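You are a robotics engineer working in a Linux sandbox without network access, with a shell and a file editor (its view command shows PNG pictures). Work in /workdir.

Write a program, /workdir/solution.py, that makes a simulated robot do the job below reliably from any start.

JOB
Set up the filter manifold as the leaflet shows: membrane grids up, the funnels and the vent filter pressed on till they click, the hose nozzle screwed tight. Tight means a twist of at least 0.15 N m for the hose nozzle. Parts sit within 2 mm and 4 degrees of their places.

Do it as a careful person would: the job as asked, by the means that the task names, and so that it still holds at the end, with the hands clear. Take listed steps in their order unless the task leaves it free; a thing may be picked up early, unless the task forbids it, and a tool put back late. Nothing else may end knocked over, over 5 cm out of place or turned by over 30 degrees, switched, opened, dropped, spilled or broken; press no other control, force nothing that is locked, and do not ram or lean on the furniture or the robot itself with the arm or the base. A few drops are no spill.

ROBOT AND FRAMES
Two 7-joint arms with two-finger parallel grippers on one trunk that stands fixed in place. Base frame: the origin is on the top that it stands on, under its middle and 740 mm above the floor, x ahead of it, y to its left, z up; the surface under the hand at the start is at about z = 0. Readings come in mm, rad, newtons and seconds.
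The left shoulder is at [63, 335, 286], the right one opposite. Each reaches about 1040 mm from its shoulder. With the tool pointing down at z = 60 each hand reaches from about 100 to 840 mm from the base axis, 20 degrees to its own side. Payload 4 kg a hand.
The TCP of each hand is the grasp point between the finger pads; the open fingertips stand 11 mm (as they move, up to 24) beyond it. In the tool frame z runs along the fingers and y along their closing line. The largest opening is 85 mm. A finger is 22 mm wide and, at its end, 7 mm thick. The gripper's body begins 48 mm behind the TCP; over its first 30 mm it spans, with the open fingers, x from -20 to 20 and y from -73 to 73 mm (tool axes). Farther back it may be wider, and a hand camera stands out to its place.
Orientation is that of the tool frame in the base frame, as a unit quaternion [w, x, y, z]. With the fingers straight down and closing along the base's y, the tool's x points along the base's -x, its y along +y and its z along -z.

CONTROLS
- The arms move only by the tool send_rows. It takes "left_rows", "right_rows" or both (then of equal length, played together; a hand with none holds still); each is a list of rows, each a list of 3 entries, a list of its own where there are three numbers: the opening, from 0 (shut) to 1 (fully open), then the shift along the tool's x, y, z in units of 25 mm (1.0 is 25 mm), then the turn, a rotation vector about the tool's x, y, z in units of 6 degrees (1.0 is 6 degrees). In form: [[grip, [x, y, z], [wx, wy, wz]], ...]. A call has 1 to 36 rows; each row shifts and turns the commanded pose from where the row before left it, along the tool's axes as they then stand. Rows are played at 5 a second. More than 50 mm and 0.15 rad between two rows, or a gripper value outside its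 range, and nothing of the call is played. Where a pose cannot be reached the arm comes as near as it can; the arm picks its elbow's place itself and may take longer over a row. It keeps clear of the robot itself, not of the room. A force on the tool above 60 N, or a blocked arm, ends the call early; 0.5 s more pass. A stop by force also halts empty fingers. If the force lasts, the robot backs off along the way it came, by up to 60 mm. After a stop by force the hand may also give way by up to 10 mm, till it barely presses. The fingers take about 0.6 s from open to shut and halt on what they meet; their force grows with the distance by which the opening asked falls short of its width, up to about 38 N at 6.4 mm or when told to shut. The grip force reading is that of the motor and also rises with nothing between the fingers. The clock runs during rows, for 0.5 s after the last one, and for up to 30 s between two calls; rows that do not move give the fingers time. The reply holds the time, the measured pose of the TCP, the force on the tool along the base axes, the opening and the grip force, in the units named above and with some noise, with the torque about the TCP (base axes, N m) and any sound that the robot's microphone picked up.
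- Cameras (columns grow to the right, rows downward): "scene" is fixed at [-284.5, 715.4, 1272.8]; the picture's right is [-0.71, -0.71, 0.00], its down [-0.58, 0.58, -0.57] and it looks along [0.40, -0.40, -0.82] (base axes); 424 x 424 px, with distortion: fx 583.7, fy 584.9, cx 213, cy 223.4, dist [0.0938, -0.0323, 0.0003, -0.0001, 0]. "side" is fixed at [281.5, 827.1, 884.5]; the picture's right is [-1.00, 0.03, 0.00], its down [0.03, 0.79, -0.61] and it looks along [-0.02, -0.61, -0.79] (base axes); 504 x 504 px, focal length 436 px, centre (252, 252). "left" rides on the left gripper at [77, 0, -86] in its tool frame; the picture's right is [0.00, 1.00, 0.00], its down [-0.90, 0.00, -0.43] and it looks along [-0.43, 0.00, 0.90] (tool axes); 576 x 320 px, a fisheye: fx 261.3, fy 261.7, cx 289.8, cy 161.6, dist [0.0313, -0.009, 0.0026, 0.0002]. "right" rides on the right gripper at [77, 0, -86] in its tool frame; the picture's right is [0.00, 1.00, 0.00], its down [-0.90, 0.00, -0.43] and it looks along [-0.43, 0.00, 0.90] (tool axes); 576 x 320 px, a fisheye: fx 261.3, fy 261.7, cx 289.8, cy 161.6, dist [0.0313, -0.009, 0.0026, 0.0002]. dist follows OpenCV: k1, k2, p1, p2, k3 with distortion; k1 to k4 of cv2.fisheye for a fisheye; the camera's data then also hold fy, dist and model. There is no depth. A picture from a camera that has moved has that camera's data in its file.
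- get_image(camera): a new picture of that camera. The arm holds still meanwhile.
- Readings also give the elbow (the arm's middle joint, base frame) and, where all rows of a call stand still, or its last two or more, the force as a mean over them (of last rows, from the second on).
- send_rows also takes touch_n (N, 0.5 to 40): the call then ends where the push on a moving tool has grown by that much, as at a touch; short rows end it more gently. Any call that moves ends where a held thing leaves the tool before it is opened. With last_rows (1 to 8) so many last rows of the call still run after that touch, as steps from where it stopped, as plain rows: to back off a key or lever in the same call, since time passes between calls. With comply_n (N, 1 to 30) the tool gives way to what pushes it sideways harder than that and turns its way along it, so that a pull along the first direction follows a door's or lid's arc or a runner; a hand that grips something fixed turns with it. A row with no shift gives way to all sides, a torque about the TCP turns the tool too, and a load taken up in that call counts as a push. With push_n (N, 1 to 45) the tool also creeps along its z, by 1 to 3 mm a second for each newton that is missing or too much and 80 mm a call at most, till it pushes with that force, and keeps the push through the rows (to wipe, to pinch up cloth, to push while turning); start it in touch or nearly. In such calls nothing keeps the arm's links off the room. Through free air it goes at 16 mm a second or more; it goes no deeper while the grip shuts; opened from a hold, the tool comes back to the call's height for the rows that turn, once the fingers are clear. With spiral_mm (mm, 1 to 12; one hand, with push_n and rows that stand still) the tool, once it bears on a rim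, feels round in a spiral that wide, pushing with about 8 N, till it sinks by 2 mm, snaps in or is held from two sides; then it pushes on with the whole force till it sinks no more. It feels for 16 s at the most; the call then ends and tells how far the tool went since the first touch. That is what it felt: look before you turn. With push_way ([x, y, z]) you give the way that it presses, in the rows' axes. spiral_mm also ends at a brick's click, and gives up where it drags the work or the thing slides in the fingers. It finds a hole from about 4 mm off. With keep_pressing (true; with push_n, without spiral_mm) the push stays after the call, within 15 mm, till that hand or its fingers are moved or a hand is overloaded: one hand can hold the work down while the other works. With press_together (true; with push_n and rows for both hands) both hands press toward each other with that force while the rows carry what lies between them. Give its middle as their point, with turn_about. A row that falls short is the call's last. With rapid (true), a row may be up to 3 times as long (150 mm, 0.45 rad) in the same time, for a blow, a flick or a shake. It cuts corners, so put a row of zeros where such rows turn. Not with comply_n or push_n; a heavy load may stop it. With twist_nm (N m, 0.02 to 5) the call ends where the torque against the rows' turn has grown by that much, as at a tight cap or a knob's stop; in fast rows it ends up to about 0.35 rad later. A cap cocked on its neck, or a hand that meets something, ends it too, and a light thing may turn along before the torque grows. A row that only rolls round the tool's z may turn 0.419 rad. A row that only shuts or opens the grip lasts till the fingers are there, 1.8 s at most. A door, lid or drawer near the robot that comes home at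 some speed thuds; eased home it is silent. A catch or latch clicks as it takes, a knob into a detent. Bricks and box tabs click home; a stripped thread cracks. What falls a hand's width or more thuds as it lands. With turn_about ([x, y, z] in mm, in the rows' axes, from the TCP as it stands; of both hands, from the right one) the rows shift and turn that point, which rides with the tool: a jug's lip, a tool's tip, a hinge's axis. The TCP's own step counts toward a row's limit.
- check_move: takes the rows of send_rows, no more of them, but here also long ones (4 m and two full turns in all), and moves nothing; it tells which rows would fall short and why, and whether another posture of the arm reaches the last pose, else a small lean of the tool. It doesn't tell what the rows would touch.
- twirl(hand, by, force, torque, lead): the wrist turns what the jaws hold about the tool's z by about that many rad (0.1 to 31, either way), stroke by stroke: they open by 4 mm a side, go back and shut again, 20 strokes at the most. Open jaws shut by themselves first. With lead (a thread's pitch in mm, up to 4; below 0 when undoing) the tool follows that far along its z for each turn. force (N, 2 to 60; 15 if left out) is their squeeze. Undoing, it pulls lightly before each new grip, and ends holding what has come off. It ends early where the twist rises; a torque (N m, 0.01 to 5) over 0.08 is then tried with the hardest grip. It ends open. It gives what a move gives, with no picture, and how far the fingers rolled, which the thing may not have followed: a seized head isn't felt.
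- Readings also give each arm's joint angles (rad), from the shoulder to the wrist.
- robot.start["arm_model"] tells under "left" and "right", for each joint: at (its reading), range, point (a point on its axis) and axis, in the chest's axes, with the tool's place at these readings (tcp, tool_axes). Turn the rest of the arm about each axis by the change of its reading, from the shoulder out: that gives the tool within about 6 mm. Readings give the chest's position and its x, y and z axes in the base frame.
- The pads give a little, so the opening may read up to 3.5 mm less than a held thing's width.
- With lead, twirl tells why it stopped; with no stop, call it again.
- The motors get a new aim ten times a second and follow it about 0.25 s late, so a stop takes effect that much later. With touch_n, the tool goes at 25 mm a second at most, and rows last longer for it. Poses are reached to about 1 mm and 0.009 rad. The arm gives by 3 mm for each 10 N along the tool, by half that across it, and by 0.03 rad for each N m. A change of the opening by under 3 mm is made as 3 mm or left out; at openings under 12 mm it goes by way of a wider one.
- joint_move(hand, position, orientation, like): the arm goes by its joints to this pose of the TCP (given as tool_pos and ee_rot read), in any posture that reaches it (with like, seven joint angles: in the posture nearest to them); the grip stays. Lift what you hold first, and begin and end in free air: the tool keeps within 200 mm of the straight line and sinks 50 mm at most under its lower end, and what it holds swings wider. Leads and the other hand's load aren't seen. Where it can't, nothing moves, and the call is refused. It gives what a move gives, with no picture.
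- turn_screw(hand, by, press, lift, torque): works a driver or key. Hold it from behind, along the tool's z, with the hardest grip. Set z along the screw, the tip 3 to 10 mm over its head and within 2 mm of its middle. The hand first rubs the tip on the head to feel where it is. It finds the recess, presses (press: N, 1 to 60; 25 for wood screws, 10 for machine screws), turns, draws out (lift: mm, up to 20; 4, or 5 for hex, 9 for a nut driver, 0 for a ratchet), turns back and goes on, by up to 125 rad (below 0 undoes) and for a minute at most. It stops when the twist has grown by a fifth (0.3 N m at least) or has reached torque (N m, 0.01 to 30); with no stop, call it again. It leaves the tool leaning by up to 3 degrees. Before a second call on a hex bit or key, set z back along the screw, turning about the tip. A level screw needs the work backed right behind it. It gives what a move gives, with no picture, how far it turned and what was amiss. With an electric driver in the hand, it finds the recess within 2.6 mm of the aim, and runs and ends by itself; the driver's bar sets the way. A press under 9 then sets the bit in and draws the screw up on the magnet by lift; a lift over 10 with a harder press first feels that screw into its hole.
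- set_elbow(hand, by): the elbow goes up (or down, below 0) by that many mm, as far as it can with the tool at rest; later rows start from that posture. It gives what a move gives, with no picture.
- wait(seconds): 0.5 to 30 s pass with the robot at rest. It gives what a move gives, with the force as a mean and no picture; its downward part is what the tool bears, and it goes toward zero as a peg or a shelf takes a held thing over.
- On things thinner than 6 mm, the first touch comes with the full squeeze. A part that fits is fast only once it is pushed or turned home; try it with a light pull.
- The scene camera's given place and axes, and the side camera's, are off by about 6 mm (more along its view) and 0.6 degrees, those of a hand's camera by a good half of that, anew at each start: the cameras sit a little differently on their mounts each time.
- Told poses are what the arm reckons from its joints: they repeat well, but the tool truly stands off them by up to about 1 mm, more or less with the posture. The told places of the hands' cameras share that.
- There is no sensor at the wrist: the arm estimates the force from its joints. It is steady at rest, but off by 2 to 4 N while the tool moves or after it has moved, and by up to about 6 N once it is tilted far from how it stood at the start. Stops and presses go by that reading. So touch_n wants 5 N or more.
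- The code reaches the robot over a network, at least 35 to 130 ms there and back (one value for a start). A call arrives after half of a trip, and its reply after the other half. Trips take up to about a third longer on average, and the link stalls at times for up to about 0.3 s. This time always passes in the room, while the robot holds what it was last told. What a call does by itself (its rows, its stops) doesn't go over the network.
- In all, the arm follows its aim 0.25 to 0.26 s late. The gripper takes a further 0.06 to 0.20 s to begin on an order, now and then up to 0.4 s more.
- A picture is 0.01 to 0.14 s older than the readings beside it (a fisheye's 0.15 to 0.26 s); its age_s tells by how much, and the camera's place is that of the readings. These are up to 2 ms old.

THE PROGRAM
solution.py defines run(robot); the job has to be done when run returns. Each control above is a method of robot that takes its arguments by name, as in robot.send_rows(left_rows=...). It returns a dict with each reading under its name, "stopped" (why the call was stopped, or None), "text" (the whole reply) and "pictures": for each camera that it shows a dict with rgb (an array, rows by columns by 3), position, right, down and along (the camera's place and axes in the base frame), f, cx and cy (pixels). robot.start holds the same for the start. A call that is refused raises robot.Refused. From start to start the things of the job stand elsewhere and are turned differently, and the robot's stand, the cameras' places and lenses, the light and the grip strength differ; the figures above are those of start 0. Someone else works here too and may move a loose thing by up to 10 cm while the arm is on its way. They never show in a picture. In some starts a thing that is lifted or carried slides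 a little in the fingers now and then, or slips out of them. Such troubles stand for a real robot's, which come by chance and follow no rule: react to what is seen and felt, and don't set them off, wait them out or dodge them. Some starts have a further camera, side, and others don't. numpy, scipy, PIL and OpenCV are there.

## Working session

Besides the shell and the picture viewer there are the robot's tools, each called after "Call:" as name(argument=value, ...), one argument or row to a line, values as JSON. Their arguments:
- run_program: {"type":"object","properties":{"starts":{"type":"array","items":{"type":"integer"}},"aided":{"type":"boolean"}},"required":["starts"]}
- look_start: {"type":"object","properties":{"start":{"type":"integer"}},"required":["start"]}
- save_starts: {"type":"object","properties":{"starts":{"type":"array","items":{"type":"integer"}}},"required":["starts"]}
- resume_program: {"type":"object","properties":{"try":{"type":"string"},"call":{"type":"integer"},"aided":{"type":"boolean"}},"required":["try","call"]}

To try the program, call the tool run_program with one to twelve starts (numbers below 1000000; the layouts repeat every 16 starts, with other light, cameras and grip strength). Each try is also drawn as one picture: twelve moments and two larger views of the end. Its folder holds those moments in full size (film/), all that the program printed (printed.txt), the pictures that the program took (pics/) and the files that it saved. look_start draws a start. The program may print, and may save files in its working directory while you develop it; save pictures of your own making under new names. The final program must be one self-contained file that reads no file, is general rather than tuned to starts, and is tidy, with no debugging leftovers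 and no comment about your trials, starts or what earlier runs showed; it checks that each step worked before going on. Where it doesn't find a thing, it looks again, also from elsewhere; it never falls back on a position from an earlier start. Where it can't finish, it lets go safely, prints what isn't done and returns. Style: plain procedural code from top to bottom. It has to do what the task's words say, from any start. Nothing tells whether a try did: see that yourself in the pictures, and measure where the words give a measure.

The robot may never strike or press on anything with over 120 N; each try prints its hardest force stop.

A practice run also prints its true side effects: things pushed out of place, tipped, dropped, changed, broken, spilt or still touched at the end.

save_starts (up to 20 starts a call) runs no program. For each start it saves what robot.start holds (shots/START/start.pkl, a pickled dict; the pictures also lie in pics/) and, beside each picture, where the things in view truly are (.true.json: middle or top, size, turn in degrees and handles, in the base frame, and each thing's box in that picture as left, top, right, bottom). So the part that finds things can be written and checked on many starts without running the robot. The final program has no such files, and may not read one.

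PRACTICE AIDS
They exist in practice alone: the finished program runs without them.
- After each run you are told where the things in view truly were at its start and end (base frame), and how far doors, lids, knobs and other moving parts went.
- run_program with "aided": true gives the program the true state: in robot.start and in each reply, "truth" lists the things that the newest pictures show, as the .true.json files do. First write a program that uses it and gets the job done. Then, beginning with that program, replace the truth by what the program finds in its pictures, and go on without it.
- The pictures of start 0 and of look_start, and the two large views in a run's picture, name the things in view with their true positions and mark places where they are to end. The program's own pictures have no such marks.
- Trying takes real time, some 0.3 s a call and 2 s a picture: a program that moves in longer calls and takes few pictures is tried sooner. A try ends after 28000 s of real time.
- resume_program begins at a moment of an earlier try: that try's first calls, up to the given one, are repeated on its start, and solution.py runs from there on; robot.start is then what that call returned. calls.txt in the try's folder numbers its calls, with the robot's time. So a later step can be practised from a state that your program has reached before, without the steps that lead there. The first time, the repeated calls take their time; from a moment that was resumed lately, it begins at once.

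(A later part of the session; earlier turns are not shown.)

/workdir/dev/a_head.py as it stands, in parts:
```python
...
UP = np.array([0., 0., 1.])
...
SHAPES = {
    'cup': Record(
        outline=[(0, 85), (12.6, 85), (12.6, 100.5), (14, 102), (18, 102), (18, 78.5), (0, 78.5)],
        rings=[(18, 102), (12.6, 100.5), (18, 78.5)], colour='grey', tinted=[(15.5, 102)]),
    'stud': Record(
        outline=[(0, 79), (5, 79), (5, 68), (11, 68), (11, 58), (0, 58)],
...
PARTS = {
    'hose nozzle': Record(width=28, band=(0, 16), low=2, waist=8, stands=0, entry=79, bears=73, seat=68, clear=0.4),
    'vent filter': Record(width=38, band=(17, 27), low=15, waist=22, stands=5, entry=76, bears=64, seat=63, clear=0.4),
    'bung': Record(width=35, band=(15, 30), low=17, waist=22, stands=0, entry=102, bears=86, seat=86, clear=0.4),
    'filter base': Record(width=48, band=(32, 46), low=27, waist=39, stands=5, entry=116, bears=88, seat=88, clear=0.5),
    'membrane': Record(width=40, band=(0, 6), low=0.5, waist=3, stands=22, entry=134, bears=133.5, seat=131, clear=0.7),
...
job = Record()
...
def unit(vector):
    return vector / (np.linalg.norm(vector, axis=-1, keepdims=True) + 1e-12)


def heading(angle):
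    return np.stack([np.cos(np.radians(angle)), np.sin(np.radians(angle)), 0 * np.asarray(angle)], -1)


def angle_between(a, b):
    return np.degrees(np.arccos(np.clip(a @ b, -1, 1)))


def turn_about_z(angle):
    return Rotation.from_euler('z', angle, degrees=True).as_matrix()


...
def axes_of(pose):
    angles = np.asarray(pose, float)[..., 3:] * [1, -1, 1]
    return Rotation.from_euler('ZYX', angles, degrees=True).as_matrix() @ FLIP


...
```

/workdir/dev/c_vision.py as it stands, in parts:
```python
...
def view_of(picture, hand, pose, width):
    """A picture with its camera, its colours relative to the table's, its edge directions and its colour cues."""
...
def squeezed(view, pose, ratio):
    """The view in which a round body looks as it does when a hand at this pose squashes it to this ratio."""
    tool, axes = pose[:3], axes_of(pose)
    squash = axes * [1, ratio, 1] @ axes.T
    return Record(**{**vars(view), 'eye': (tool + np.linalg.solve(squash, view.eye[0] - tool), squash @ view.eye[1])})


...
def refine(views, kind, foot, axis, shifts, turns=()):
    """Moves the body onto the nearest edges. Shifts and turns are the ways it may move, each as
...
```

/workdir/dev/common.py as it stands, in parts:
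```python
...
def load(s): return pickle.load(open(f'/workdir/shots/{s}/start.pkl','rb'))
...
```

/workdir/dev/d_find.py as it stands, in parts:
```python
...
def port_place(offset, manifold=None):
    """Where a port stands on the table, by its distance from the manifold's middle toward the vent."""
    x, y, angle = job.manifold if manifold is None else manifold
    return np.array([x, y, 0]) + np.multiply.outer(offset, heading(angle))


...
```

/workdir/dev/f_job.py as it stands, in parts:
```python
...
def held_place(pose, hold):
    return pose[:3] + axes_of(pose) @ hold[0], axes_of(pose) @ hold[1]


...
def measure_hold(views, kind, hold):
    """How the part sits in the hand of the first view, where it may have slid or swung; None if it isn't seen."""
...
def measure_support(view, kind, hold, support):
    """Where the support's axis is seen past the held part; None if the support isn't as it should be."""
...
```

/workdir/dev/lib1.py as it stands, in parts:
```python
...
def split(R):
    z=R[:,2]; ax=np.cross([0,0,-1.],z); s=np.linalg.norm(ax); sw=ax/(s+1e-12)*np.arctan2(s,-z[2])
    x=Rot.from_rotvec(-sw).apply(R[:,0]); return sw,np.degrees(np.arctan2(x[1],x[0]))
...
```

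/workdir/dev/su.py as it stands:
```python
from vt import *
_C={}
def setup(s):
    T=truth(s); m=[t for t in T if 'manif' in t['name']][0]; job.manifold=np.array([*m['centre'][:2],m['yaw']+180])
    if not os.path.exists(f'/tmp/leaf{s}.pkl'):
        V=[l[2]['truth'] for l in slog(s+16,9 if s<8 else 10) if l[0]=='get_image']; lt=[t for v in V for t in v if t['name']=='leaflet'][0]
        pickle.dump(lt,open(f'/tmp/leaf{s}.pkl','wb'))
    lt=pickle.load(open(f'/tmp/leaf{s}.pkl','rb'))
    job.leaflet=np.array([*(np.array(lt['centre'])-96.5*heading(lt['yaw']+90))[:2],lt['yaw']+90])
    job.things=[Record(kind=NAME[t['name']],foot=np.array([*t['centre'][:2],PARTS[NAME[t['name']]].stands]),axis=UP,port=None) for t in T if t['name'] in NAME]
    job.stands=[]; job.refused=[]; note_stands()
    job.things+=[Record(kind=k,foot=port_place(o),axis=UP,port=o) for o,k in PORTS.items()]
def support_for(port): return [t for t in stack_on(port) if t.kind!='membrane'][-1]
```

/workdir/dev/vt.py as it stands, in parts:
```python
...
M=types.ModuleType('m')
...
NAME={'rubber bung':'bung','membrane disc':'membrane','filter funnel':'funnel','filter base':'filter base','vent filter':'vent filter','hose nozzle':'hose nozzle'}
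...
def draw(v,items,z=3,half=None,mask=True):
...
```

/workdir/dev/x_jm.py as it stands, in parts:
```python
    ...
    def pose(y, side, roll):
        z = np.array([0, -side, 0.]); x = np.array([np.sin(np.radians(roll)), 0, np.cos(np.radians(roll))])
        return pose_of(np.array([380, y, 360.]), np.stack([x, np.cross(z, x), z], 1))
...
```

```bash
cd /workdir/dev; export OMP_NUM_THREADS=1 OPENBLAS_NUM_THREADS=1; cat > t63.py <<'E'
from vt import *
M.say=lambda *a:None; M.held_error=lambda *a:''
D=pickle.load(open('/tmp/h0.pkl','rb'))+pickle.load(open('/tmp/h1.pkl','rb'))
kind=sys.argv[1]; D=sorted([o for o in D if o['kind']==kind],key=lambda o:(o['run'][4:],o['i']))
H=max(z for r,z in SHAPES[kind].outline)/2
for o in D:
    job.table_colours={o['hand']:list(o['colours'])}; job.mount={o['hand']:o['mount']}; job.manifold=o['manifold']
    v=view_of(o['pic'],o['hand'],o['pose'],o['width']); A=axes_of(v.pose); c=np.array(o['t']['centre'],float)
    Y=turn_about_z(v.pose[3])
    pf,pa=held_place(v.pose,o['prior']); slide=(c-(pf+H*pa))@Y
    h=measure_hold([v],kind,o['prior']); f,a=held_place(v.pose,h); eh=(f+H*a-c)@Y
    tm=o['tm']; b=np.array([*tm['centre'][:2],0])+o['port']*heading(tm['yaw']+180)
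    sup=Record(kind='cup',foot=port_place(o['port']))
    s=measure_support(v,kind,h,sup); es=(s-b)@Y if s is not None else np.zeros(3)*np.nan
    rim=[re.findall(r'\[(.*?)\]',m)[0].split()[2] for m in o['after']]
    print(o['run'][4:],o['hand'][0],'%3d'%round(v.pose[4]),'w %.0f'%o['width'],'slide',slide.round(1),'tilt',o['t']['tilt'],'hold err',eh.round(1),'cup err',es[:2].round(1),'rel',(eh-es)[:2].round(1),*rim)
E
python3 t63.py bung
```

```text
start67 r  -8 w 28 slide [-0.5 -0.4 -0.8] tilt 1 hold err [-0.9  0.5 -1.1] cup err [0.  0.9] rel [-0.9 -0.4] 11.9 -1.2
start67 r  -1 w 28 slide [-0.5 -0.9 -0.1] tilt 0 hold err [0.3 0.7 0.1] cup err [-0.3  0.4] rel [0.6 0.4] 0.62
start67 r  16 w 27 slide [-0.1 -0.8 -0.8] tilt 0 hold err [0.6 1.1 1. ] cup err [0.5 0.6] rel [0.2 0.5] 0.93
start68 l -16 w 26 slide [ 1.6  0.1 -0.8] tilt 0 hold err [-3.   0.2 -1.1] cup err [-0.8 -0. ] rel [-2.2  0.3] -1.0
start68 l -16 w 26 slide [ 1.9 -0.  -0.5] tilt 0 hold err [-2.8  0.1 -1.3] cup err [-1.1 -0. ] rel [-1.7  0.1] -0.68
start68 r -25 w 26 slide [-1.2  0.7 -1. ] tilt 0 hold err [-0.9 -0.3 -0.8] cup err [ 0.3 -0.1] rel [-1.2 -0.2] -1.1
start69 l  -8 w 28 slide [-0.9  1.  -0.6] tilt 0 hold err [ 0.8 -2.  -1. ] cup err [ 2.3 -1.8] rel [-1.5 -0.2] -0.85
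start69 l -24 w 28 slide [-0.6  0.2 -0.8] tilt 0 hold err [ 0.2 -0.6 -1.4] cup err [ 2.3 -1. ] rel [-2.2  0.4] -1.3
start69 l -25 w 27 slide [-2.7 -0.8 -1.1] tilt 0 hold err [ 1.   1.5 -0.6] cup err [1.9 1. ] rel [-0.9  0.5] -1.3
start70 l  -4 w 26 slide [-0.6  0.1 -1. ] tilt 0 hold err [ 1.3 -0.7  0.5] cup err [1.3 0.2] rel [-0.  -0.9] 0.63
start70 l -24 w 26 slide [-0.5  0.4 -1. ] tilt 1 hold err [-0.3 -0.5 -0.7] cup err [0.8 0.3] rel [-1.1 -0.7] -0.69
start70 l -32 w 27 slide [-1.5  0.1  0. ] tilt 0 hold err [-1.6 -0.7 -1.2] cup err [ 0.9 -0.7] rel [-2.5 -0.1] -0.75
start71 l   0 w 28 slide [-1.  -0.  -0.1] tilt 1 hold err [-0.8 -1.6 -2.2] cup err [ 0.9 -1.3] rel [-1.8 -0.3] 11.1 -1.4
start71 l  -8 w 27 slide [-0.4  0.1 -0.9] tilt 1 hold err [-1.1 -0.2 -2.4] cup err [ 1.6 -0.1] rel [-2.7 -0.1] -1.3
start71 l -24 w 28 slide [ 1.5 -0.1  0. ] tilt 0 hold err [-4.2 -1.2 -1.9] cup err [-0.4 -1.2] rel [-3.8  0.1] 13.5 11.6 -2.0
start72 l   0 w 27 slide [ 0.3 -0.4 -0.7] tilt 0 hold err [-0.5  0.7  0.7] cup err [-2.4  0.2] rel [1.9 0.5] 0.43
start72 l  -8 w 27 slide [ 1.2  0.3 -0.3] tilt 0 hold err [-0.9 -0.2  0.2] cup err [-1.8 -0.2] rel [ 0.9 -0. ] 0.48
start72 l -32 w 28 slide [ 0.1 -0.1 -0.6] tilt 1 hold err [-2.5 -1.2 -1.2] cup err [-0.3 -0.5] rel [-2.2 -0.7] -1.6
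start73 r -16 w 27 slide [-0.7 -0.3 -1.8] tilt 1 hold err [-1.2  0.1 -0.8] cup err [ 0.  -0.6] rel [-1.3  0.6] -0.89
start73 r   0 w 26 slide [-0.3  0.4  2. ] tilt 1 hold err [-0.2 -0.4  0.2] cup err [-0.4 -0.8] rel [0.2 0.4] 1.2
start73 r -16 w 26 slide [ 0.2  0.4 -0.5] tilt 1 hold err [-0.4 -0.2 -0.9] cup err [-0.2  1.4] rel [-0.2 -1.5] -0.18
start73 r -16 w 27 slide [ 0.1 -0.2  0.2] tilt 2 hold err [-0.9  0.2  0. ] cup err [-0.8 -0.3] rel [-0.1  0.6] 0.29
start73 r   0 w 26 slide [ 0.6 -0.1 -1.2] tilt 0 hold err [0.2 0.3 1.1] cup err [0.5 1. ] rel [-0.2 -0.7] 0.81
start73 r -16 w 26 slide [ 0.7 -0.4 -0.8] tilt 1 hold err [-0.3  0.1  0.7] cup err [-1.5  0.6] rel [ 1.2 -0.4] 0.58
start74 r   8 w 26 slide [-1.   0.7  0.8] tilt 1 hold err [ 0.1 -0.5 -0.8] cup err [-0.8 -1.1] rel [1.  0.6] -0.09
start74 l -16 w 26 slide [-1.3  1.  -0. ] tilt 2 hold err [-1.5 -0.3 -1.6] cup err [ 0.1 -0.5] rel [-1.6  0.2] 11.6 -0.77
start74 r   8 w 25 slide [-0.3  0.4 -1.9] tilt 0 hold err [ 0.7 -0.7 -0.5] cup err [ 0.5 -1.6] rel [0.2 0.9] 0.05
start74 r  24 w 25 slide [-3.   1.3 -2.5] tilt 5 hold err [-0.5 -1.3 -0.5] cup err [-1.5 -0.5] rel [ 1.  -0.8] 0.49
start74 l -16 w 26 slide [-1.2  0.1 -0.5] tilt 0 hold err [-0.5 -0.  -0.8] cup err [-0.  -0.8] rel [-0.5  0.8] -0.58
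start74 l   0 w 26 slide [-1.6  0.6 -0.1] tilt 1 hold err [-1.   0.3 -0.3] cup err [-0.   0.2] rel [-1.   0.2] 0.08
start75 r  -8 w 27 slide [ 0.8 -0.2 -0.3] tilt 1 hold err [-0.9 -0.1 -0.8] cup err [-0.2 -0.3] rel [-0.8  0.2] -0.57
start75 r -16 w 26 slide [-0.3 -0.1 -0. ] tilt 1 hold err [ 0.2 -0.   0.1] cup err [-1.  -0.3] rel [1.2 0.3] 0.76
start75 r  24 w 28 slide [ 1.   0.3 -0.2] tilt 1 hold err [-0.6 -0.2  0.4] cup err [-1.4  0.2] rel [ 0.8 -0.3] 0.22
start76 r -16 w 27 slide [ 0.8  0.  -0.7] tilt 1 hold err [-2.7  0.2 -1.8] cup err [-0.8  0.2] rel [-1.9 -0. ] -1.7
start76 l   0 w 26 slide [ 0.1  1.5 -0.3] tilt 0 hold err [ 0.4 -1.9  0.2] cup err [ 0.3 -1.3] rel [ 0.1 -0.6] 0.68
start76 r   0 w 25 slide [ 0.7 -0.7 -0.3] tilt 1 hold err [-0.5  1.1  0.3] cup err [-0.5  1.2] rel [ 0.  -0.2] 0.16
start76 r -16 w 26 slide [ 0.1  0.  -1.1] tilt 0 hold err [-2.5  0.1 -0.8] cup err [-0.7 -0.3] rel [-1.8  0.4] -0.69
start76 l   0 w 27 slide [-1.6 -0.  -0.1] tilt 0 hold err [1.5 0.2 0. ] cup err [1.  0.4] rel [ 0.5 -0.2] 0.85
start76 r   0 w 25 slide [-0.2 -0.4 -0.8] tilt 0 hold err [0.1 1.3 0.7] cup err [-0.6  1.1] rel [0.6 0.2] 0.94
start77 l  -8 w 29 slide [-1.5  0.5 -0.6] tilt 1 hold err [ 1.2 -0.3  0.6] cup err [ 2.9 -0.9] rel [-1.7  0.6] 0.52
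start77 l -33 w 27 slide [-1.2 -0.8 -0.5] tilt 1 hold err [-1.1 -0.7 -0.3] cup err [ 0.7 -2. ] rel [-1.7  1.4] -0.73
start78 l   0 w 28 slide [-0.3 -1.  -1.1] tilt 0 hold err [-1.6 -0.3 -0.6] cup err [-0.4 -0.7] rel [-1.2  0.4] -1.2
start78 l   0 w 28 slide [ 1.1 -0.5 -0.6] tilt 1 hold err [-1.3 -0.3  0.6] cup err [-1.5 -0.2] rel [ 0.2 -0.1] 0.20
start78 l -24 w 28 slide [ 0.4  0.2 -0.1] tilt 1 hold err [-0.2 -0.4 -0.1] cup err [ 0.9 -1.2] rel [-1.1  0.8] -0.19
start79 l   0 w 28 slide [-2.4  0.1  0. ] tilt 0 hold err [ 1.8  0.  -0. ] cup err [ 1.1 -0.3] rel [0.7 0.3] 0.08
start79 l  -4 w 27 slide [-1.4 -0.2 -0.8] tilt 0 hold err [1.7 0.2 0.7] cup err [ 0.2 -0.2] rel [1.5 0.4] -0.00
start79 l -16 w 28 slide [-1.9 -0.3 -0.6] tilt 1 hold err [-1.6  1.5 -1.3] cup err [ 0.1 -0.3] rel [-1.6  1.8] -1.6
start80 l  -4 w 28 slide [-0.1 -0.   0.1] tilt 0 hold err [ 0.4 -1.  -0.2] cup err [ 0.3 -0.9] rel [ 0.1 -0.1] 0.24
start80 l -16 w 28 slide [-0.4 -0.1 -0.3] tilt 0 hold err [-1.3 -1.2 -1.5] cup err [ 0.2 -0.9] rel [-1.5 -0.2] -1.4
start80 l -32 w 28 slide [ 0.2 -0.4  0.1] tilt 1 hold err [-2.4 -1.  -0.4] cup err [-0.5 -0.8] rel [-1.9 -0.3] -0.32
start81 r  -8 w 28 slide [-1.2  0.6  0.2] tilt 1 hold err [ 0.8 -1.1 -0.1] cup err [0.2 0.1] rel [ 0.7 -1.2] 0.05
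start81 r  -1 w 26 slide [-0.2 -1.6 -1.1] tilt 1 hold err [ 1.3 -0.1  1.4] cup err [0.6 0.4] rel [ 0.7 -0.5] 0.92
start81 r  -8 w 27 slide [-1.3 -0.3 -0.2] tilt 0 hold err [1.3 0.2 0.3] cup err [ 1.7 -0.4] rel [-0.4  0.6] 0.46
start82 l  -4 w 28 slide [-1.6  0.1  0.1] tilt 1 hold err [ 1.   0.4 -0. ] cup err [-1.5  0.5] rel [ 2.5 -0.1] 0.65
start82 l -24 w 28 slide [-2.4 -0.2 -1.1] tilt 0 hold err [-1.4  0.4 -0.5] cup err [-1.  1.] rel [-0.4 -0.6] 12.0 -1.0
start82 r -32 w 28 slide [-1.4  0.  -0.9] tilt 1 hold err [-2.  -0.2  0.1] cup err [-1.  -0.5] rel [-1.   0.2] -0.32
start83 r  -8 w 28 slide [-0.2  0.6 -0.9] tilt 1 hold err [-1.9 -0.2 -0.4] cup err [-0.1  0.6] rel [-1.7 -0.8] 0.85
start83 r   0 w 28 slide [ 0.4 -0.1  0.4] tilt 1 hold err [-0.8 -0.3 -0.4] cup err [-0.4  0. ] rel [-0.4 -0.4] 0.20
start83 r  16 w 27 slide [-0.5  0.2 -0.7] tilt 1 hold err [ 0.4 -0.1  0.7] cup err [0.3 0.6] rel [ 0.1 -0.7] 0.82
start84 l -16 w 27 slide [ 0.   0.5 -0.8] tilt 0 hold err [-2.9 -0.6 -1.4] cup err [-0.1 -0.4] rel [-2.8 -0.2] 11.2 -1.3
start84 l -16 w 26 slide [ 1.2 -0.  -0.5] tilt 1 hold err [-2.3 -0.5 -0.8] cup err [-0.9 -0.2] rel [-1.4 -0.3] 0.45
start84 r -24 w 27 slide [-0.1 -0.2 -1.1] tilt 1 hold err [-2.8  0.3 -1.4] cup err [-0.2  0.1] rel [-2.6  0.3] 14.3 11.4 3.7
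start85 l  -8 w 26 slide [0.5 0.2 1. ] tilt 1 hold err [-1.1 -0.4 -0.9] cup err [-0.7 -0.6] rel [-0.4  0.2] -0.34
start85 l -24 w 26 slide [ 0.   0.3 -0.3] tilt 0 hold err [-2.9 -0.8 -1. ] cup err [-1.5 -0.6] rel [-1.4 -0.2] -0.46
start85 l -24 w 26 slide [ 1.4 -0.5 -1.4] tilt 1 hold err [-1.6 -1.2 -0.9] cup err [-1.  -1.6] rel [-0.6  0.4] -1.1
start86 l  -4 w 26 slide [ 0.9  0.1 -0.2] tilt 0 hold err [ 0.3 -1.   0.4] cup err [ 0.5 -0.7] rel [-0.2 -0.3] 1.1
start86 l -24 w 26 slide [-0.1  0.2  0.3] tilt 1 hold err [-1.5 -0.8 -0.4] cup err [-0.2 -0.6] rel [-1.3 -0.2] -0.56
start86 l -32 w 28 slide [ 0.6 -0.2  0.2] tilt 0 hold err [-0.9  0.1 -0. ] cup err [-0.8 -0.4] rel [-0.   0.5] 0.37
start87 l   0 w 28 slide [-1.1  0.4  0.1] tilt 0 hold err [-0.5 -1.5 -2.3] cup err [ 2.  -1.2] rel [-2.4 -0.4] 11.5 -1.9
start87 l  -8 w 27 slide [-0.2  0.4 -2.4] tilt 0 hold err [-0.3 -1.5 -1.2] cup err [1.5 0.5] rel [-1.8 -2. ] 10.6 -1.9
start87 l -24 w 28 slide [ 0.8  0.3 -0.6] tilt 0 hold err [-4.  -1.4 -2.4] cup err [-0.3 -1.3] rel [-3.7 -0. ] 13.7 13.3 11.2
start88 l   0 w 27 slide [-1.3 -0.2  0.1] tilt 0 hold err [ 1.2  0.5 -0. ] cup err [0.1 0.4] rel [1.2 0.1] 0.05
start88 l  -8 w 26 slide [-1.8  0.  -0.3] tilt 0 hold err [2.1 0.1 0.2] cup err [0.5 0.4] rel [ 1.6 -0.3] 0.10
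start88 l -32 w 27 slide [-2.4 -0.3  0.3] tilt 1 hold err [-3.4  1.6 -1.3] cup err [-1.7  1.5] rel [-1.8  0.1] 14.6 14.2 -2.3
start89 r -16 w 26 slide [1.6 0.6 0.1] tilt 0 hold err [-1.5 -0.3 -0.2] cup err [-1.1 -0.3] rel [-0.4  0. ] 0.16
start89 r   0 w 26 slide [-0.5 -0.2 -1.3] tilt 0 hold err [1.2 0.6 1.2] cup err [-0.1  1.6] rel [ 1.3 -1. ] 1.1
start89 r -16 w 25 slide [ 0.7  0.1 -1.1] tilt 0 hold err [-2.3  0.1 -0.4] cup err [-1.9  0.2] rel [-0.4 -0.1] -0.46
start90 r   8 w 26 slide [-0.7  0.9 -1.4] tilt 1 hold err [ 0.6 -0.9 -0.5] cup err [ 1.2 -0.8] rel [-0.6 -0.1] 1.9
start90 l -24 w 25 slide [ 0.4  1.1 -1.9] tilt 2 hold err [-2.4 -0.2 -0.1] cup err [-1.1  0.1] rel [-1.3 -0.3] -0.24
start90 r  24 w 26 slide [ 0.9 -0.  -1.5] tilt 1 hold err [-0.7  0.2 -1. ] cup err [-1.2  0.9] rel [ 0.5 -0.7] 10.9 10.9 -1.9
start91 r  -4 w 26 slide [-0.1  0.9  0. ] tilt 0 hold err [-0.3 -0.6  0.1] cup err [-1.  -0.1] rel [ 0.7 -0.5] 0.45
start91 r -16 w 25 slide [ 0.7  0.7 -1.4] tilt 2 hold err [-1.9 -0.1 -1.2] cup err [-1.4 -0.5] rel [-0.5  0.4] -0.84
start91 r  24 w 26 slide [ 1.3  0.4 -1.4] tilt 1 hold err [-0.7 -0.1  1.6] cup err [-1.1  0.2] rel [ 0.3 -0.3] 2.4
```

```bash
cd /workdir/dev; export OMP_NUM_THREADS=1 OPENBLAS_NUM_THREADS=1; cat > t64.py <<'E'
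from vt import *
M.say=lambda *a:None; M.held_error=lambda *a:''
D=pickle.load(open('/tmp/h0.pkl','rb'))+pickle.load(open('/tmp/h1.pkl','rb'))
D=sorted([o for o in D if o['kind']=='bung' and o['run'][-2:] in('71','87','84') and o['pose'][4]<-20],key=lambda o:(o['run'][4:],o['i']))
rows=[]
for o in D:
    job.table_colours={o['hand']:list(o['colours'])}; job.mount={o['hand']:o['mount']}; job.manifold=o['manifold']
    v=view_of(o['pic'],o['hand'],o['pose'],o['width']); v.raw=o['pic']['rgb']
    s=squeezed(v,v.pose,(v.width+.3)/35)
    pf,pa=held_place(v.pose,o['prior']); f,a=held_place(v.pose,measure_hold([v],'bung',o['prior']))
    pf,pa,_=refine([s],'bung',pf,pa,(axes_of(v.pose)*[1,.5,.3]).T)
    rows.append(np.vstack([draw(s,[('bung',pf,pa)],4,210,False),draw(s,[('bung',f,a)],4,210,False)]))
cv2.imwrite('/tmp/v1.png',np.hstack(rows)[...,::-1])
E
python3 t64.py
```

```text
(no output)
```

View /tmp/v1.png

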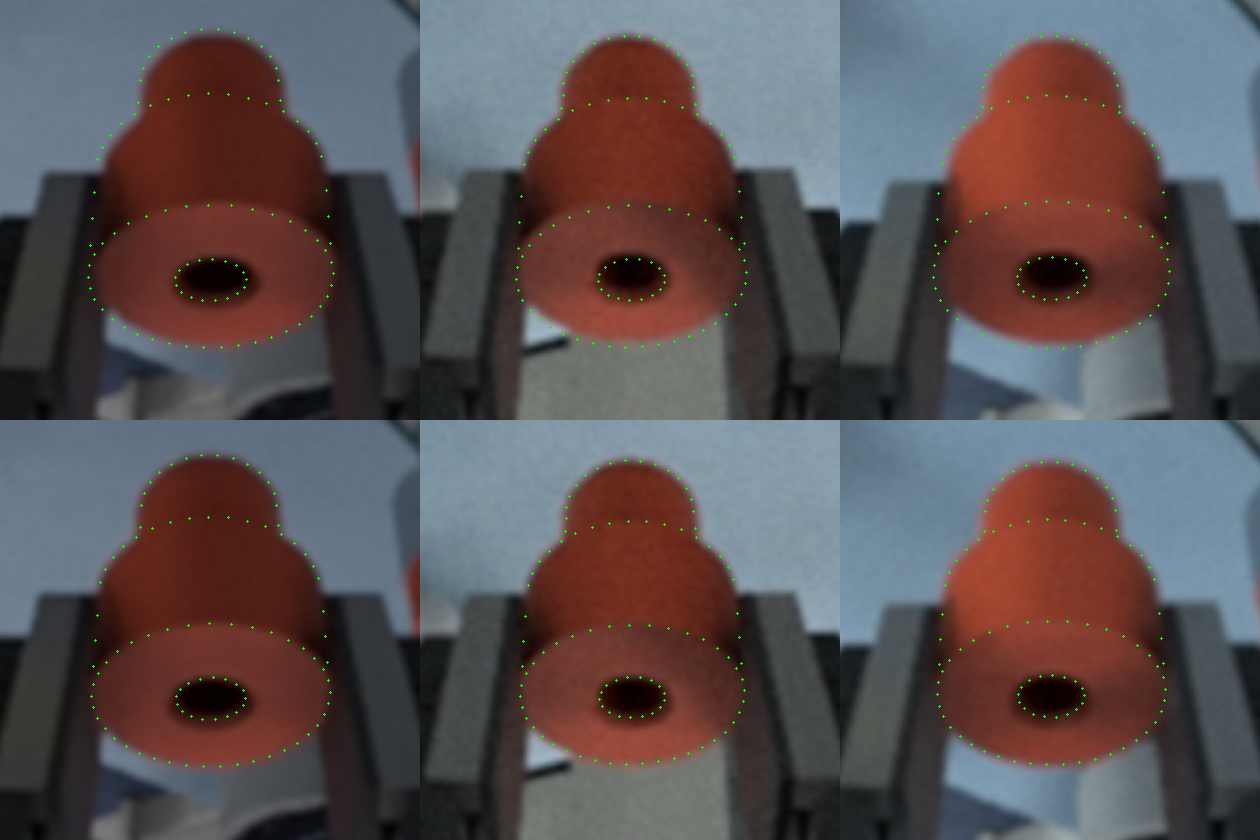

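```bash
cd /workdir/dev; export OMP_NUM_THREADS=1 OPENBLAS_NUM_THREADS=1; cat > t65.py <<'E'
from vt import *
M.say=lambda *a:None; M.held_error=lambda *a:''
D=pickle.load(open('/tmp/h0.pkl','rb'))+pickle.load(open('/tmp/h1.pkl','rb'))
R=[]
for n,o in list(enumerate(D))[int(sys.argv[1])::2]:
    kind=o['kind']; H=max(z for r,z in SHAPES[kind].outline)/2
    job.table_colours={o['hand']:list(o['colours'])}; job.mount={o['hand']:o['mount']}; job.manifold=o['manifold']
    v=view_of(o['pic'],o['hand'],o['pose'],o['width']); A=axes_of(v.pose); c=np.array(o['t']['centre'],float)
    Y=turn_about_z(v.pose[3])
    pf,pa=held_place(v.pose,o['prior'])
    h=measure_hold([v],kind,o['prior']); f,a=held_place(v.pose,h)
    tm=o['tm']; b=np.array([*tm['centre'][:2],0])+o['port']*heading(tm['yaw']+180)
    sk,z={'bung':('cup',0),'filter base':('bung',86),'membrane':('filter base',88),'vent filter':('socket',0),'hose nozzle':('stud',0),'funnel':('membrane',131)}[kind]
    if sk in('bung','filter base','membrane'): b=np.array(min([t for t in o['truth'] if NAME.get(t['name'])==sk],key=lambda t:np.linalg.norm(t['centre']-b-[0,0,z]))['centre'],float)
    s=measure_support(v,kind,h,Record(kind=sk,foot=np.append((port_place(o['port']) if z==0 else b)[:2],z)))
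    R.append(dict(n=n,run=o['run'],kind=kind,pose=v.pose,eye=v.eye[0],width=v.width,c=c,H=H,prior=(pf,pa),fit=(f,a),sup=s,b=b,tilt=o['t']['tilt'],after=o['after']))
pickle.dump(R,open(f'/tmp/g{sys.argv[1]}.pkl','wb'))
E
(python3 t65.py 0 & python3 t65.py 1; wait)
cat > t66.py <<'E'
from vt import *
R=pickle.load(open('/tmp/g0.pkl','rb'))+pickle.load(open('/tmp/g1.pkl','rb'))
for kind in PARTS:
    S=[];E=[]
    for o in R:
        if o['kind']!=kind: continue
        Y=turn_about_z(o['pose'][3]); s=(o['c']-o['prior'][0]-o['H']*o['prior'][1])@Y; e=(o['fit'][0]+o['H']*o['fit'][1]-o['c'])@Y
        S.append(s);E.append(e)
        if np.abs(s).max()>3.2 or np.abs(e).max()>3.5: print('  ',kind,o['run'],round(o['pose'][4]),'slide',s.round(1),'tilt',o['tilt'],'err',e.round(1),round(angle_between(o['fit'][1],UP)))
    print(kind,len(S),'slide',np.mean(S,0),np.std(S,0),'err',np.mean(E,0),np.std(E,0))
E
python3 t66.py
```

```text
   hose nozzle 049_start90 0 slide [-0.5 -1.3 -7.7] tilt 10 err [8.5 2.5 2. ] 22
hose nozzle 29 slide [-0.05  0.   -0.09] [0.93 0.53 1.46] err [ 0.32 -0.01 -0.19] [1.77 0.8  0.58]
   vent filter 047_start68 -8 slide [ 2.   0.5 -5.1] tilt 0 err [-2.3 -1.4 -0.4] 1
   vent filter 048_start72 -16 slide [ 1.5 -1.  -3.6] tilt 1 err [-2.6 -0.  -0.7] 2
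   vent filter 048_start82 -16 slide [ 0.6  0.3 -0.3] tilt 2 err [-4.1  0.3 -0.7] 1
vent filter 28 slide [ 0.29  0.12 -0.17] [0.97 0.51 1.3 ] err [-1.62 -0.09 -0.6 ] [1.08 0.72 0.56]
   bung 048_start71 -24 slide [ 1.5 -0.1  0. ] tilt 0 err [-4.2 -1.2 -1.9] 1
   bung 049_start87 -24 slide [ 0.8  0.3 -0.6] tilt 0 err [-4.  -1.4 -2.4] 0
bung 83 slide [-0.28  0.07 -0.54] [1.06 0.52 0.71] err [-0.73 -0.22 -0.44] [1.4  0.74 0.87]
filter base 84 slide [-0.35  0.13 -0.01] [1.03 0.57 0.61] err [ 0.18 -0.23 -0.5 ] [0.98 0.77 0.66]
   membrane 048_start77 1 slide [-0.9  0.2  0.9] tilt 2 err [-2.2  0.8 -3.6] 2
membrane 85 slide [-0.08  0.08  0.18] [0.83 0.55 0.57] err [-0.36 -0.06 -0.36] [0.84 0.54 0.6 ]
   funnel 048_start76 0 slide [-0.3 -0.7 -0. ] tilt 0 err [2.2 1.3 4.2] 0
   funnel 049_start89 -32 slide [ 0.5 -0.9  0.4] tilt 0 err [ 1.   1.7 -8.8] 1
   funnel 049_start91 8 slide [-2.6  0.5 -1. ] tilt 1 err [ 2.1 -1.6  4.4] 1
   funnel 049_start91 -16 slide [ 1.6 -0.8  6.7] tilt 1 err [2.5 0.7 0.4] 1
   funnel 049_start90 -31 slide [-0.2 -0.1  4.2] tilt 2 err [  0.3   0.2 -10.3] 2
   funnel 049_start74 -32 slide [ 1.8 -0.7  4.2] tilt 3 err [0.3 0.7 1. ] 3
funnel 82 slide [-0.14 -0.09  0.06] [0.89 0.54 1.11] err [0.65 0.04 0.45] [0.88 0.72 1.83]
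```

```bash
cd /workdir/dev; export OMP_NUM_THREADS=1 OPENBLAS_NUM_THREADS=1; cat > t67.py <<'E'
from vt import *
R=pickle.load(open('/tmp/g0.pkl','rb'))+pickle.load(open('/tmp/g1.pkl','rb'))
for kind in PARTS:
  for gain in (0,.4,.7,1):
    E=[];Z=[]
    for o in R:
        if o['kind']!=kind or o['sup'] is None or o['tilt']>4: continue
        Y=turn_about_z(o['pose'][3]); c=o['fit'][0]+o['H']*o['fit'][1]; p=o['prior'][0]+o['H']*o['prior'][1]
        ray=unit(c-o['eye']); flat=ray*[1,1,0]
        d=np.clip(gain*((p-c)@flat)/(flat@flat+0.15),-3,3)
        c=c+d*ray
        E.append(((c-o['c'])-(o['sup']-o['b']))@Y); Z.append((c-o['c'])[2])
    E=np.array(E)[:,:2]; n=np.linalg.norm(E,axis=1)
    print(kind,gain,len(E),'mean',E.mean(0),'sd',E.std(0),'rms %.2f p90 %.2f max %.2f'%(np.sqrt((n**2).mean()),np.percentile(n,90),n.max()),'z %.2f %.2f'%(np.mean(Z),np.std(Z)))
E
python3 t67.py
```

```text
hose nozzle 0 28 mean [-0.23 -0.28] sd [0.67 0.84] rms 1.13 p90 1.81 max 2.41 z -0.27 0.40
hose nozzle 0.4 28 mean [-0.23 -0.28] sd [0.71 0.84] rms 1.16 p90 1.79 max 2.45 z -0.27 0.50
hose nozzle 0.7 28 mean [-0.23 -0.28] sd [0.77 0.84] rms 1.20 p90 1.78 max 2.47 z -0.28 0.62
hose nozzle 1 28 mean [-0.23 -0.28] sd [0.84 0.84] rms 1.25 p90 1.78 max 2.50 z -0.28 0.75
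vent filter 0 28 mean [-0.3 -0.2] sd [0.93 0.97] rms 1.39 p90 2.04 max 2.92 z -0.60 0.56
vent filter 0.4 28 mean [ 0.13 -0.2 ] sd [0.75 0.97] rms 1.25 p90 1.96 max 3.08 z -0.27 0.41
vent filter 0.7 28 mean [ 0.45 -0.2 ] sd [0.75 0.97] rms 1.32 p90 1.98 max 3.19 z -0.03 0.43
vent filter 1 28 mean [ 0.71 -0.2 ] sd [0.82 0.97] rms 1.47 p90 2.11 max 3.31 z 0.16 0.47
bung 0 82 mean [-0.62 -0.03] sd [1.28 0.58] rms 1.54 p90 2.46 max 3.80 z -0.43 0.87
bung 0.4 82 mean [-0.3  -0.03] sd [1.05 0.58] rms 1.24 p90 1.91 max 2.88 z -0.20 0.68
bung 0.7 82 mean [-0.07 -0.03] sd [0.96 0.58] rms 1.12 p90 1.78 max 2.82 z -0.03 0.62
bung 1 82 mean [ 0.13 -0.03] sd [0.92 0.58] rms 1.09 p90 1.58 max 2.94 z 0.13 0.64
filter base 0 84 mean [-0.16 -0.16] sd [0.65 0.52] rms 0.86 p90 1.28 max 2.27 z -0.50 0.66
filter base 0.4 84 mean [-0.11 -0.16] sd [0.69 0.52] rms 0.89 p90 1.35 max 2.31 z -0.43 0.69
filter base 0.7 84 mean [-0.08 -0.16] sd [0.81 0.52] rms 0.98 p90 1.53 max 2.35 z -0.38 0.88
filter base 1 84 mean [-0.04 -0.16] sd [0.97 0.53] rms 1.12 p90 1.69 max 2.59 z -0.33 1.13
membrane 0 84 mean [-0.52 -0.1 ] sd [0.62 0.47] rms 0.95 p90 1.33 max 2.49 z -0.35 0.60
membrane 0.4 84 mean [-0.39 -0.09] sd [0.57 0.47] rms 0.84 p90 1.25 max 1.76 z -0.17 0.57
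membrane 0.7 84 mean [-0.28 -0.09] sd [0.57 0.47] rms 0.80 p90 1.13 max 1.80 z -0.03 0.63
membrane 1 84 mean [-0.19 -0.09] sd [0.62 0.47] rms 0.80 p90 1.17 max 1.84 z 0.10 0.75
funnel 0 82 mean [0.78 0.01] sd [0.73 0.52] rms 1.19 p90 1.73 max 3.32 z 0.45 1.83
funnel 0.4 82 mean [0.64 0.01] sd [0.73 0.52] rms 1.10 p90 1.62 max 3.29 z 0.27 1.82
funnel 0.7 82 mean [0.53 0.01] sd [0.79 0.53] rms 1.09 p90 1.62 max 3.27 z 0.14 1.86
funnel 1 82 mean [0.44 0.  ] sd [0.87 0.53] rms 1.11 p90 1.59 max 3.25 z 0.03 1.91
```

```bash
cd /workdir/dev; export OMP_NUM_THREADS=1 OPENBLAS_NUM_THREADS=1; (python3 t52.py 'range(1000,1150)' > /tmp/mc0.txt & python3 t52.py 'range(1150,1300)' > /tmp/mc1.txt; wait); cat /tmp/mc0.txt /tmp/mc1.txt
```

```text
1008 5 bung [177. 185.  14.] tilt 0 bench 3 [21. 22.] draw 20 w34 6
1010 11 vent filter [182. 337.  17.] tilt 48 bung 1 [337.  60.] draw 50 w37 4
1011 4 filter base [208. -70.   7.] tilt 180 bench 1 [-78. -20.] draw 70 w47 14
1016 10 filter base [247. 128.  24.] tilt 58 bench 1 [122. -34.] draw 60 w52 5
1017 15 membrane [196.  83.   3.] tilt 0 bench 27 [-26.  14.] draw 79 w0 6
1018 14 membrane [247.  73.   3.] tilt 180 bench 27 [-25.   6.] NONE 8
1028 9 filter base [239. -19.  24.] tilt 58 bench 1 [120. -36.] draw 50 w53 7
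1032 6 membrane [236. 125.   3.] tilt 180 bench 27 [ 27. -25.] draw 70 w40 10
1033 9 filter base [239. -23.  24.] tilt 90 bench 1 [116. -36.] draw 50 w46 6
1036 6 membrane [209. -45.   3.] tilt 0 bench 27 [-145.  -22.] draw 60 w40 11
1041 14 membrane [282. -57.   3.] tilt 180 bench 16 [-156.  -22.] draw 89 w0 11
1042 12 funnel [ 186. -358.   28.] tilt 89 bench 1 [-156.   54.] NONE 2
1044 4 hose nozzle [ 192. -159.   14.] tilt 90 bench 5 [-169.  -23.] NONE 3
1045 11 filter base [ 191. -106.   24.] tilt 58 bench 1 [-105.   35.] draw 60 w47 5
1051 1 bung [213. -14.  15.] tilt 180 bench 3 [72. -1.] NONE 8
1053 4 filter base [169.  10.  24.] tilt 58 bench 1 [-9. 35.] NONE 4
1055 7 filter base [267. 362.  24.] tilt 58 bench 1 [152. -35.] draw 9 w53 2
1056 10 membrane [ 265. -223.    3.] tilt 180 bench 1 [-229.  -40.] draw 90 w0 11
1060 1 funnel [ 216. -210.   28.] tilt 89 bench 1 [-124.   10.] draw 20 w56 5
1076 7 funnel [256.  96.  28.] tilt 89 bench 1 [-113.  -51.] draw 50 w69 8
1082 9 funnel [ 121. -267.   28.] tilt 89 bench 1 [-139.   56.] NONE 3
1086 11 filter base [268.  92.  24.] tilt 58 bench 1 [ 95. -35.] draw 90 w53 8
1089 2 vent filter [129. 341.  17.] tilt 48 column 1 [237. 117.] draw 89 w37 3
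1092 15 hose nozzle [252. -62.  14.] tilt 90 bench 3 [-175.  -27.] draw 90 w43 5
1094 11 bung [233. 154.  15.] tilt 180 bench 3 [156.   2.] NONE 7
1097 1 bung [180.  19.  14.] tilt 0 bench 4 [107.  30.] draw 59 w0 7
1101 3 membrane [ 233. -163.    3.] tilt 180 bench 27 [-74. -14.] draw 80 w0 13
1103 6 filter base [ 24. 237.  24.] tilt 90 column 26 [109. 200.] draw 40 w52 5
1107 12 bung [ 242. -110.   14.] tilt 0 bench 3 [ 88. -15.] draw 80 w34 8
1109 9 bung [173. -18.  15.] tilt 180 bench 8 [114.  30.] draw 40 w0 9
1115 0 filter base [236. 179.   7.] tilt 180 bench 1 [ 74. -20.] draw 90 w47 8
1119 13 bung [260. 357.  17.] tilt 90 bench 1 [145.  12.] NONE 2
1127 2 filter base [269. 164.   7.] tilt 180 bench 1 [ 58. -20.] draw 70 w47 9
1128 9 membrane [ 207. -236.    3.] tilt 180 bench 27 [-99. -26.] draw 70 w40 12
1129 13 bung [203. 410.  17.] tilt 90 bench 7 [192.  73.] draw 90 w39 2
1130 9 filter base [250.  17.  24.] tilt 58 bench 1 [157. -43.] draw 80 w49 5
1134 11 filter base [263. 164.   7.] tilt 180 bench 1 [167. -27.] draw 80 w0 12
1136 7 funnel [ 94. -16.  28.] tilt 89 mast 1 [-242.   98.] draw 80 w56 6
1137 13 bung [238. 388.  17.] tilt 90 bench 1 [173.  37.] NONE 2
1143 4 filter base [249. 110.   7.] tilt 180 bench 4 [106. -23.] draw 70 w47 12
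1144 7 bung [134. 323.  16.] tilt 68 column 3 [99. 94.] NONE 2
1148 0 funnel [209. -16.  34.] tilt 0 hose nozzle 1 [-122.   -3.] draw 59 w0 8
1149 15 membrane [221. 189.   3.] tilt 0 bench 27 [ 77. -22.] draw 59 w40 8
Counter({'pass': 47, 'direct': 42, 'draw': 33, 'clear': 17, 'NONE': 10, 'upright': 1})
1152 13 filter base [296. 357.   7.] tilt 180 bench 5 [148. -24.] draw 80 w0 7
1153 0 bung [208. 248.  17.] tilt 90 bench 1 [142.  12.] NONE 3
1154 2 bung [128. 334.  15.] tilt 180 column 1 [230. 118.] draw 80 w0 6
1155 5 funnel [232. -36.  28.] tilt 89 bench 1 [-196.  -48.] draw 80 w69 6
1157 5 bung [190. 264.  17.] tilt 90 bench 1 [102.  15.] NONE 2
1160 5 bung [213. 223.  17.] tilt 90 bench 1 [ 62. -11.] draw 80 w34 4
1161 5 bung [146. 354.  17.] tilt 90 bench 1 [188.  65.] NONE 3
1163 10 filter base [247. 128.  24.] tilt 90 bench 1 [122. -35.] draw 60 w51 6
1167 7 funnel [82. 61. 28.] tilt 89 mast 12 [-166.  119.] draw 40 w56 4
1169 14 bung [208. 204.  17.] tilt 90 bench 7 [108.  38.] draw 50 w39 5
1170 9 bung [168. -97.  17.] tilt 90 bench 1 [35. 27.] NONE 3
1175 8 bung [254. 221.  16.] tilt 68 bench 1 [111. -24.] draw 90 w39 5
1179 6 membrane [226.  41.   3.] tilt 180 bench 27 [-57. -28.] draw 60 w40 10
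1181 12 membrane [ 257. -308.    3.] tilt 0 bench 27 [-110.  -21.] draw 70 w0 7
1184 1 funnel [ 217. -133.   34.] tilt 0 bench 5 [-47.   4.] NONE 7
1186 12 membrane [ 209. -131.    3.] tilt 180 bench 27 [69. 18.] draw 70 w0 9
1187 1 filter base [236. -80.   7.] tilt 180 bench 1 [  5. -20.] draw 70 w47 12
1188 5 bung [181. 305.  14.] tilt 0 bench 3 [142.  27.] NONE 3
1190 9 bung [189. -25.  17.] tilt 90 bench 1 [109.  14.] NONE 4
1195 12 funnel [ 186. -347.   28.] tilt 89 bench 1 [-145.   53.] NONE 2
1199 9 funnel [ 117. -277.   28.] tilt 89 bench 1 [-149.   58.] NONE 3
1201 14 bung [254. 264.  15.] tilt 180 bench 3 [166. -11.] NONE 6
1208 11 bung [218.  21.  17.] tilt 90 bench 1 [22. 13.] NONE 4
1209 6 membrane [192.  15.   3.] tilt 180 bench 27 [-88.   3.] NONE 9
1210 2 membrane [237. -19.   3.] tilt 180 bench 27 [-125.   15.] NONE 9
1216 4 vent filter [271. 231.  17.] tilt 48 bench 1 [229. -19.] draw 70 w37 4
1221 4 filter base [163. -89.   7.] tilt 180 bench 1 [-106.   20.] NONE 7
1222 4 hose nozzle [ 121. -153.   13.] tilt 109 bench 1 [-177.   48.] draw 59 w36 4
1224 4 membrane [206. -73.   3.] tilt 0 bench 27 [-83. -18.] draw 80 w0 14
1229 5 membrane [231. -12.   3.] tilt 0 bench 1 [-171.  -45.] draw 59 w40 14
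1232 4 funnel [242. -19.  28.] tilt 89 bench 1 [-21. -43.] draw 60 w69 11
1235 6 bung [182.  84.  16.] tilt 68 bench 3 [-21.  22.] draw 89 w41 5
1238 9 funnel [ 133. -390.   28.] tilt 89 column 1 [-260.   31.] draw 10 w71 2
1242 7 bung [191. 273.  15.] tilt 180 bench 9 [56. 32.] NONE 7
1247 13 filter base [234. 321.  24.] tilt 58 bench 1 [107.  35.] NONE 3
1249 5 hose nozzle [207.  -8.  17.] tilt 0 bench 1 [-169.  -21.] draw 80 w0 6
1250 9 funnel [170. -99.  34.] tilt 0 bench 5 [34. 24.] draw 70 w0 9
1258 0 bung [209. 223.  16.] tilt 68 bench 1 [116.   9.] NONE 3
1259 10 hose nozzle [228.  87.  13.] tilt 109 bench 1 [ 82. -14.] draw 80 w45 6
1263 9 membrane [ 213. -190.    3.] tilt 180 bench 27 [-53. -27.] draw 60 w40 9
1282 6 bung [128. 336.  17.] tilt 90 column 1 [220. 111.] draw 80 w40 3
1290 9 membrane [ 180. -191.    3.] tilt 180 bench 27 [-57.   5.] NONE 6
1291 4 filter base [272. 158.  24.] tilt 90 bench 1 [158. -35.] draw 90 w51 5
1292 10 bung [179. 104.  16.] tilt 68 bench 12 [100.  35.] draw 59 w41 6
1293 6 funnel [ 141. -135.   28.] tilt 89 bench 1 [-244.   33.] draw 80 w71 4
1295 1 filter base [245.  83.   7.] tilt 180 bench 1 [167. -40.] draw 80 w47 13
1298 11 funnel [ 194. -247.   28.] tilt 89 bench 1 [-246.   27.] draw 79 w71 4
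Counter({'pass': 50, 'direct': 35, 'draw': 29, 'NONE': 18, 'clear': 16, 'upright': 2})
```

```bash
cd /workdir; for f in runs/0{1[0-9],2[0-9],3[0-9],4[0-9]}_*/said.txt; do d=$(dirname $f); if grep -q "forced\|x_drop\|_DROP\|_REPLAY" $d/solution.py 2>/dev/null; then continue; fi; n=$(grep -c SLIP $f); echo "$(basename $d) slips $n free $(grep -c 'FREE UP' $f) draw $(grep -c 'DRAW' $f) none $(grep -c 'DRAW None' $f) pass $(grep -c ' pass ' $f) $(grep -c 'Not done' $d/printed.txt)"; done | awk '{t++; s+=$3; if($3>0||$5>0||$12>0) print} END{print t, s}'
```

```text
016_start43 slips 2 free 0 draw 0 none 0 pass 0 5
016_start44 slips 0 free 0 draw 0 none 0 pass 0 6
016_start45 slips 2 free 0 draw 0 none 0 pass 2 0
017_start48 slips 0 free 0 draw 0 none 0 pass 2 11
017_start49 slips 0 free 0 draw 0 none 0 pass 1 10
017_start50 slips 2 free 0 draw 0 none 0 pass 0 14
017_start51 slips 1 free 0 draw 0 none 0 pass 6 0
019_start53 slips 0 free 0 draw 0 none 0 pass 9 1
020_start55 slips 1 free 1 draw 0 none 0 pass 0 9
020_start56 slips 0 free 3 draw 3 none 0 pass 0 3
024_start58 slips 1 free 0 draw 0 none 0 pass 0 0
025_start60 slips 0 free 2 draw 2 none 0 pass 6 0
025_start62 slips 0 free 7 draw 0 none 0 pass 2 3
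025_start63 slips 0 free 0 draw 0 none 0 pass 5 7
027_start62 slips 0 free 1 draw 0 none 0 pass 1 0
043_start62 slips 1 free 0 draw 0 none 0 pass 4 0
043_start63 slips 0 free 1 draw 1 none 1 pass 0 4
043_start66 slips 0 free 14 draw 14 none 13 pass 0 14
045_start63 slips 5 free 1 draw 1 none 0 pass 1 0
046_start66 slips 1 free 1 draw 0 none 0 pass 1 0
047_start70 slips 2 free 3 draw 0 none 0 pass 1 0
048_start76 slips 1 free 1 draw 1 none 0 pass 5 0
048_start77 slips 1 free 0 draw 0 none 0 pass 0 0
048_start80 slips 1 free 0 draw 0 none 0 pass 1 0
048_start81 slips 1 free 0 draw 0 none 0 pass 0 0
049_start73 slips 1 free 0 draw 0 none 0 pass 0 0
049_start85 slips 2 free 14 draw 14 none 14 pass 0 1
87 25
```

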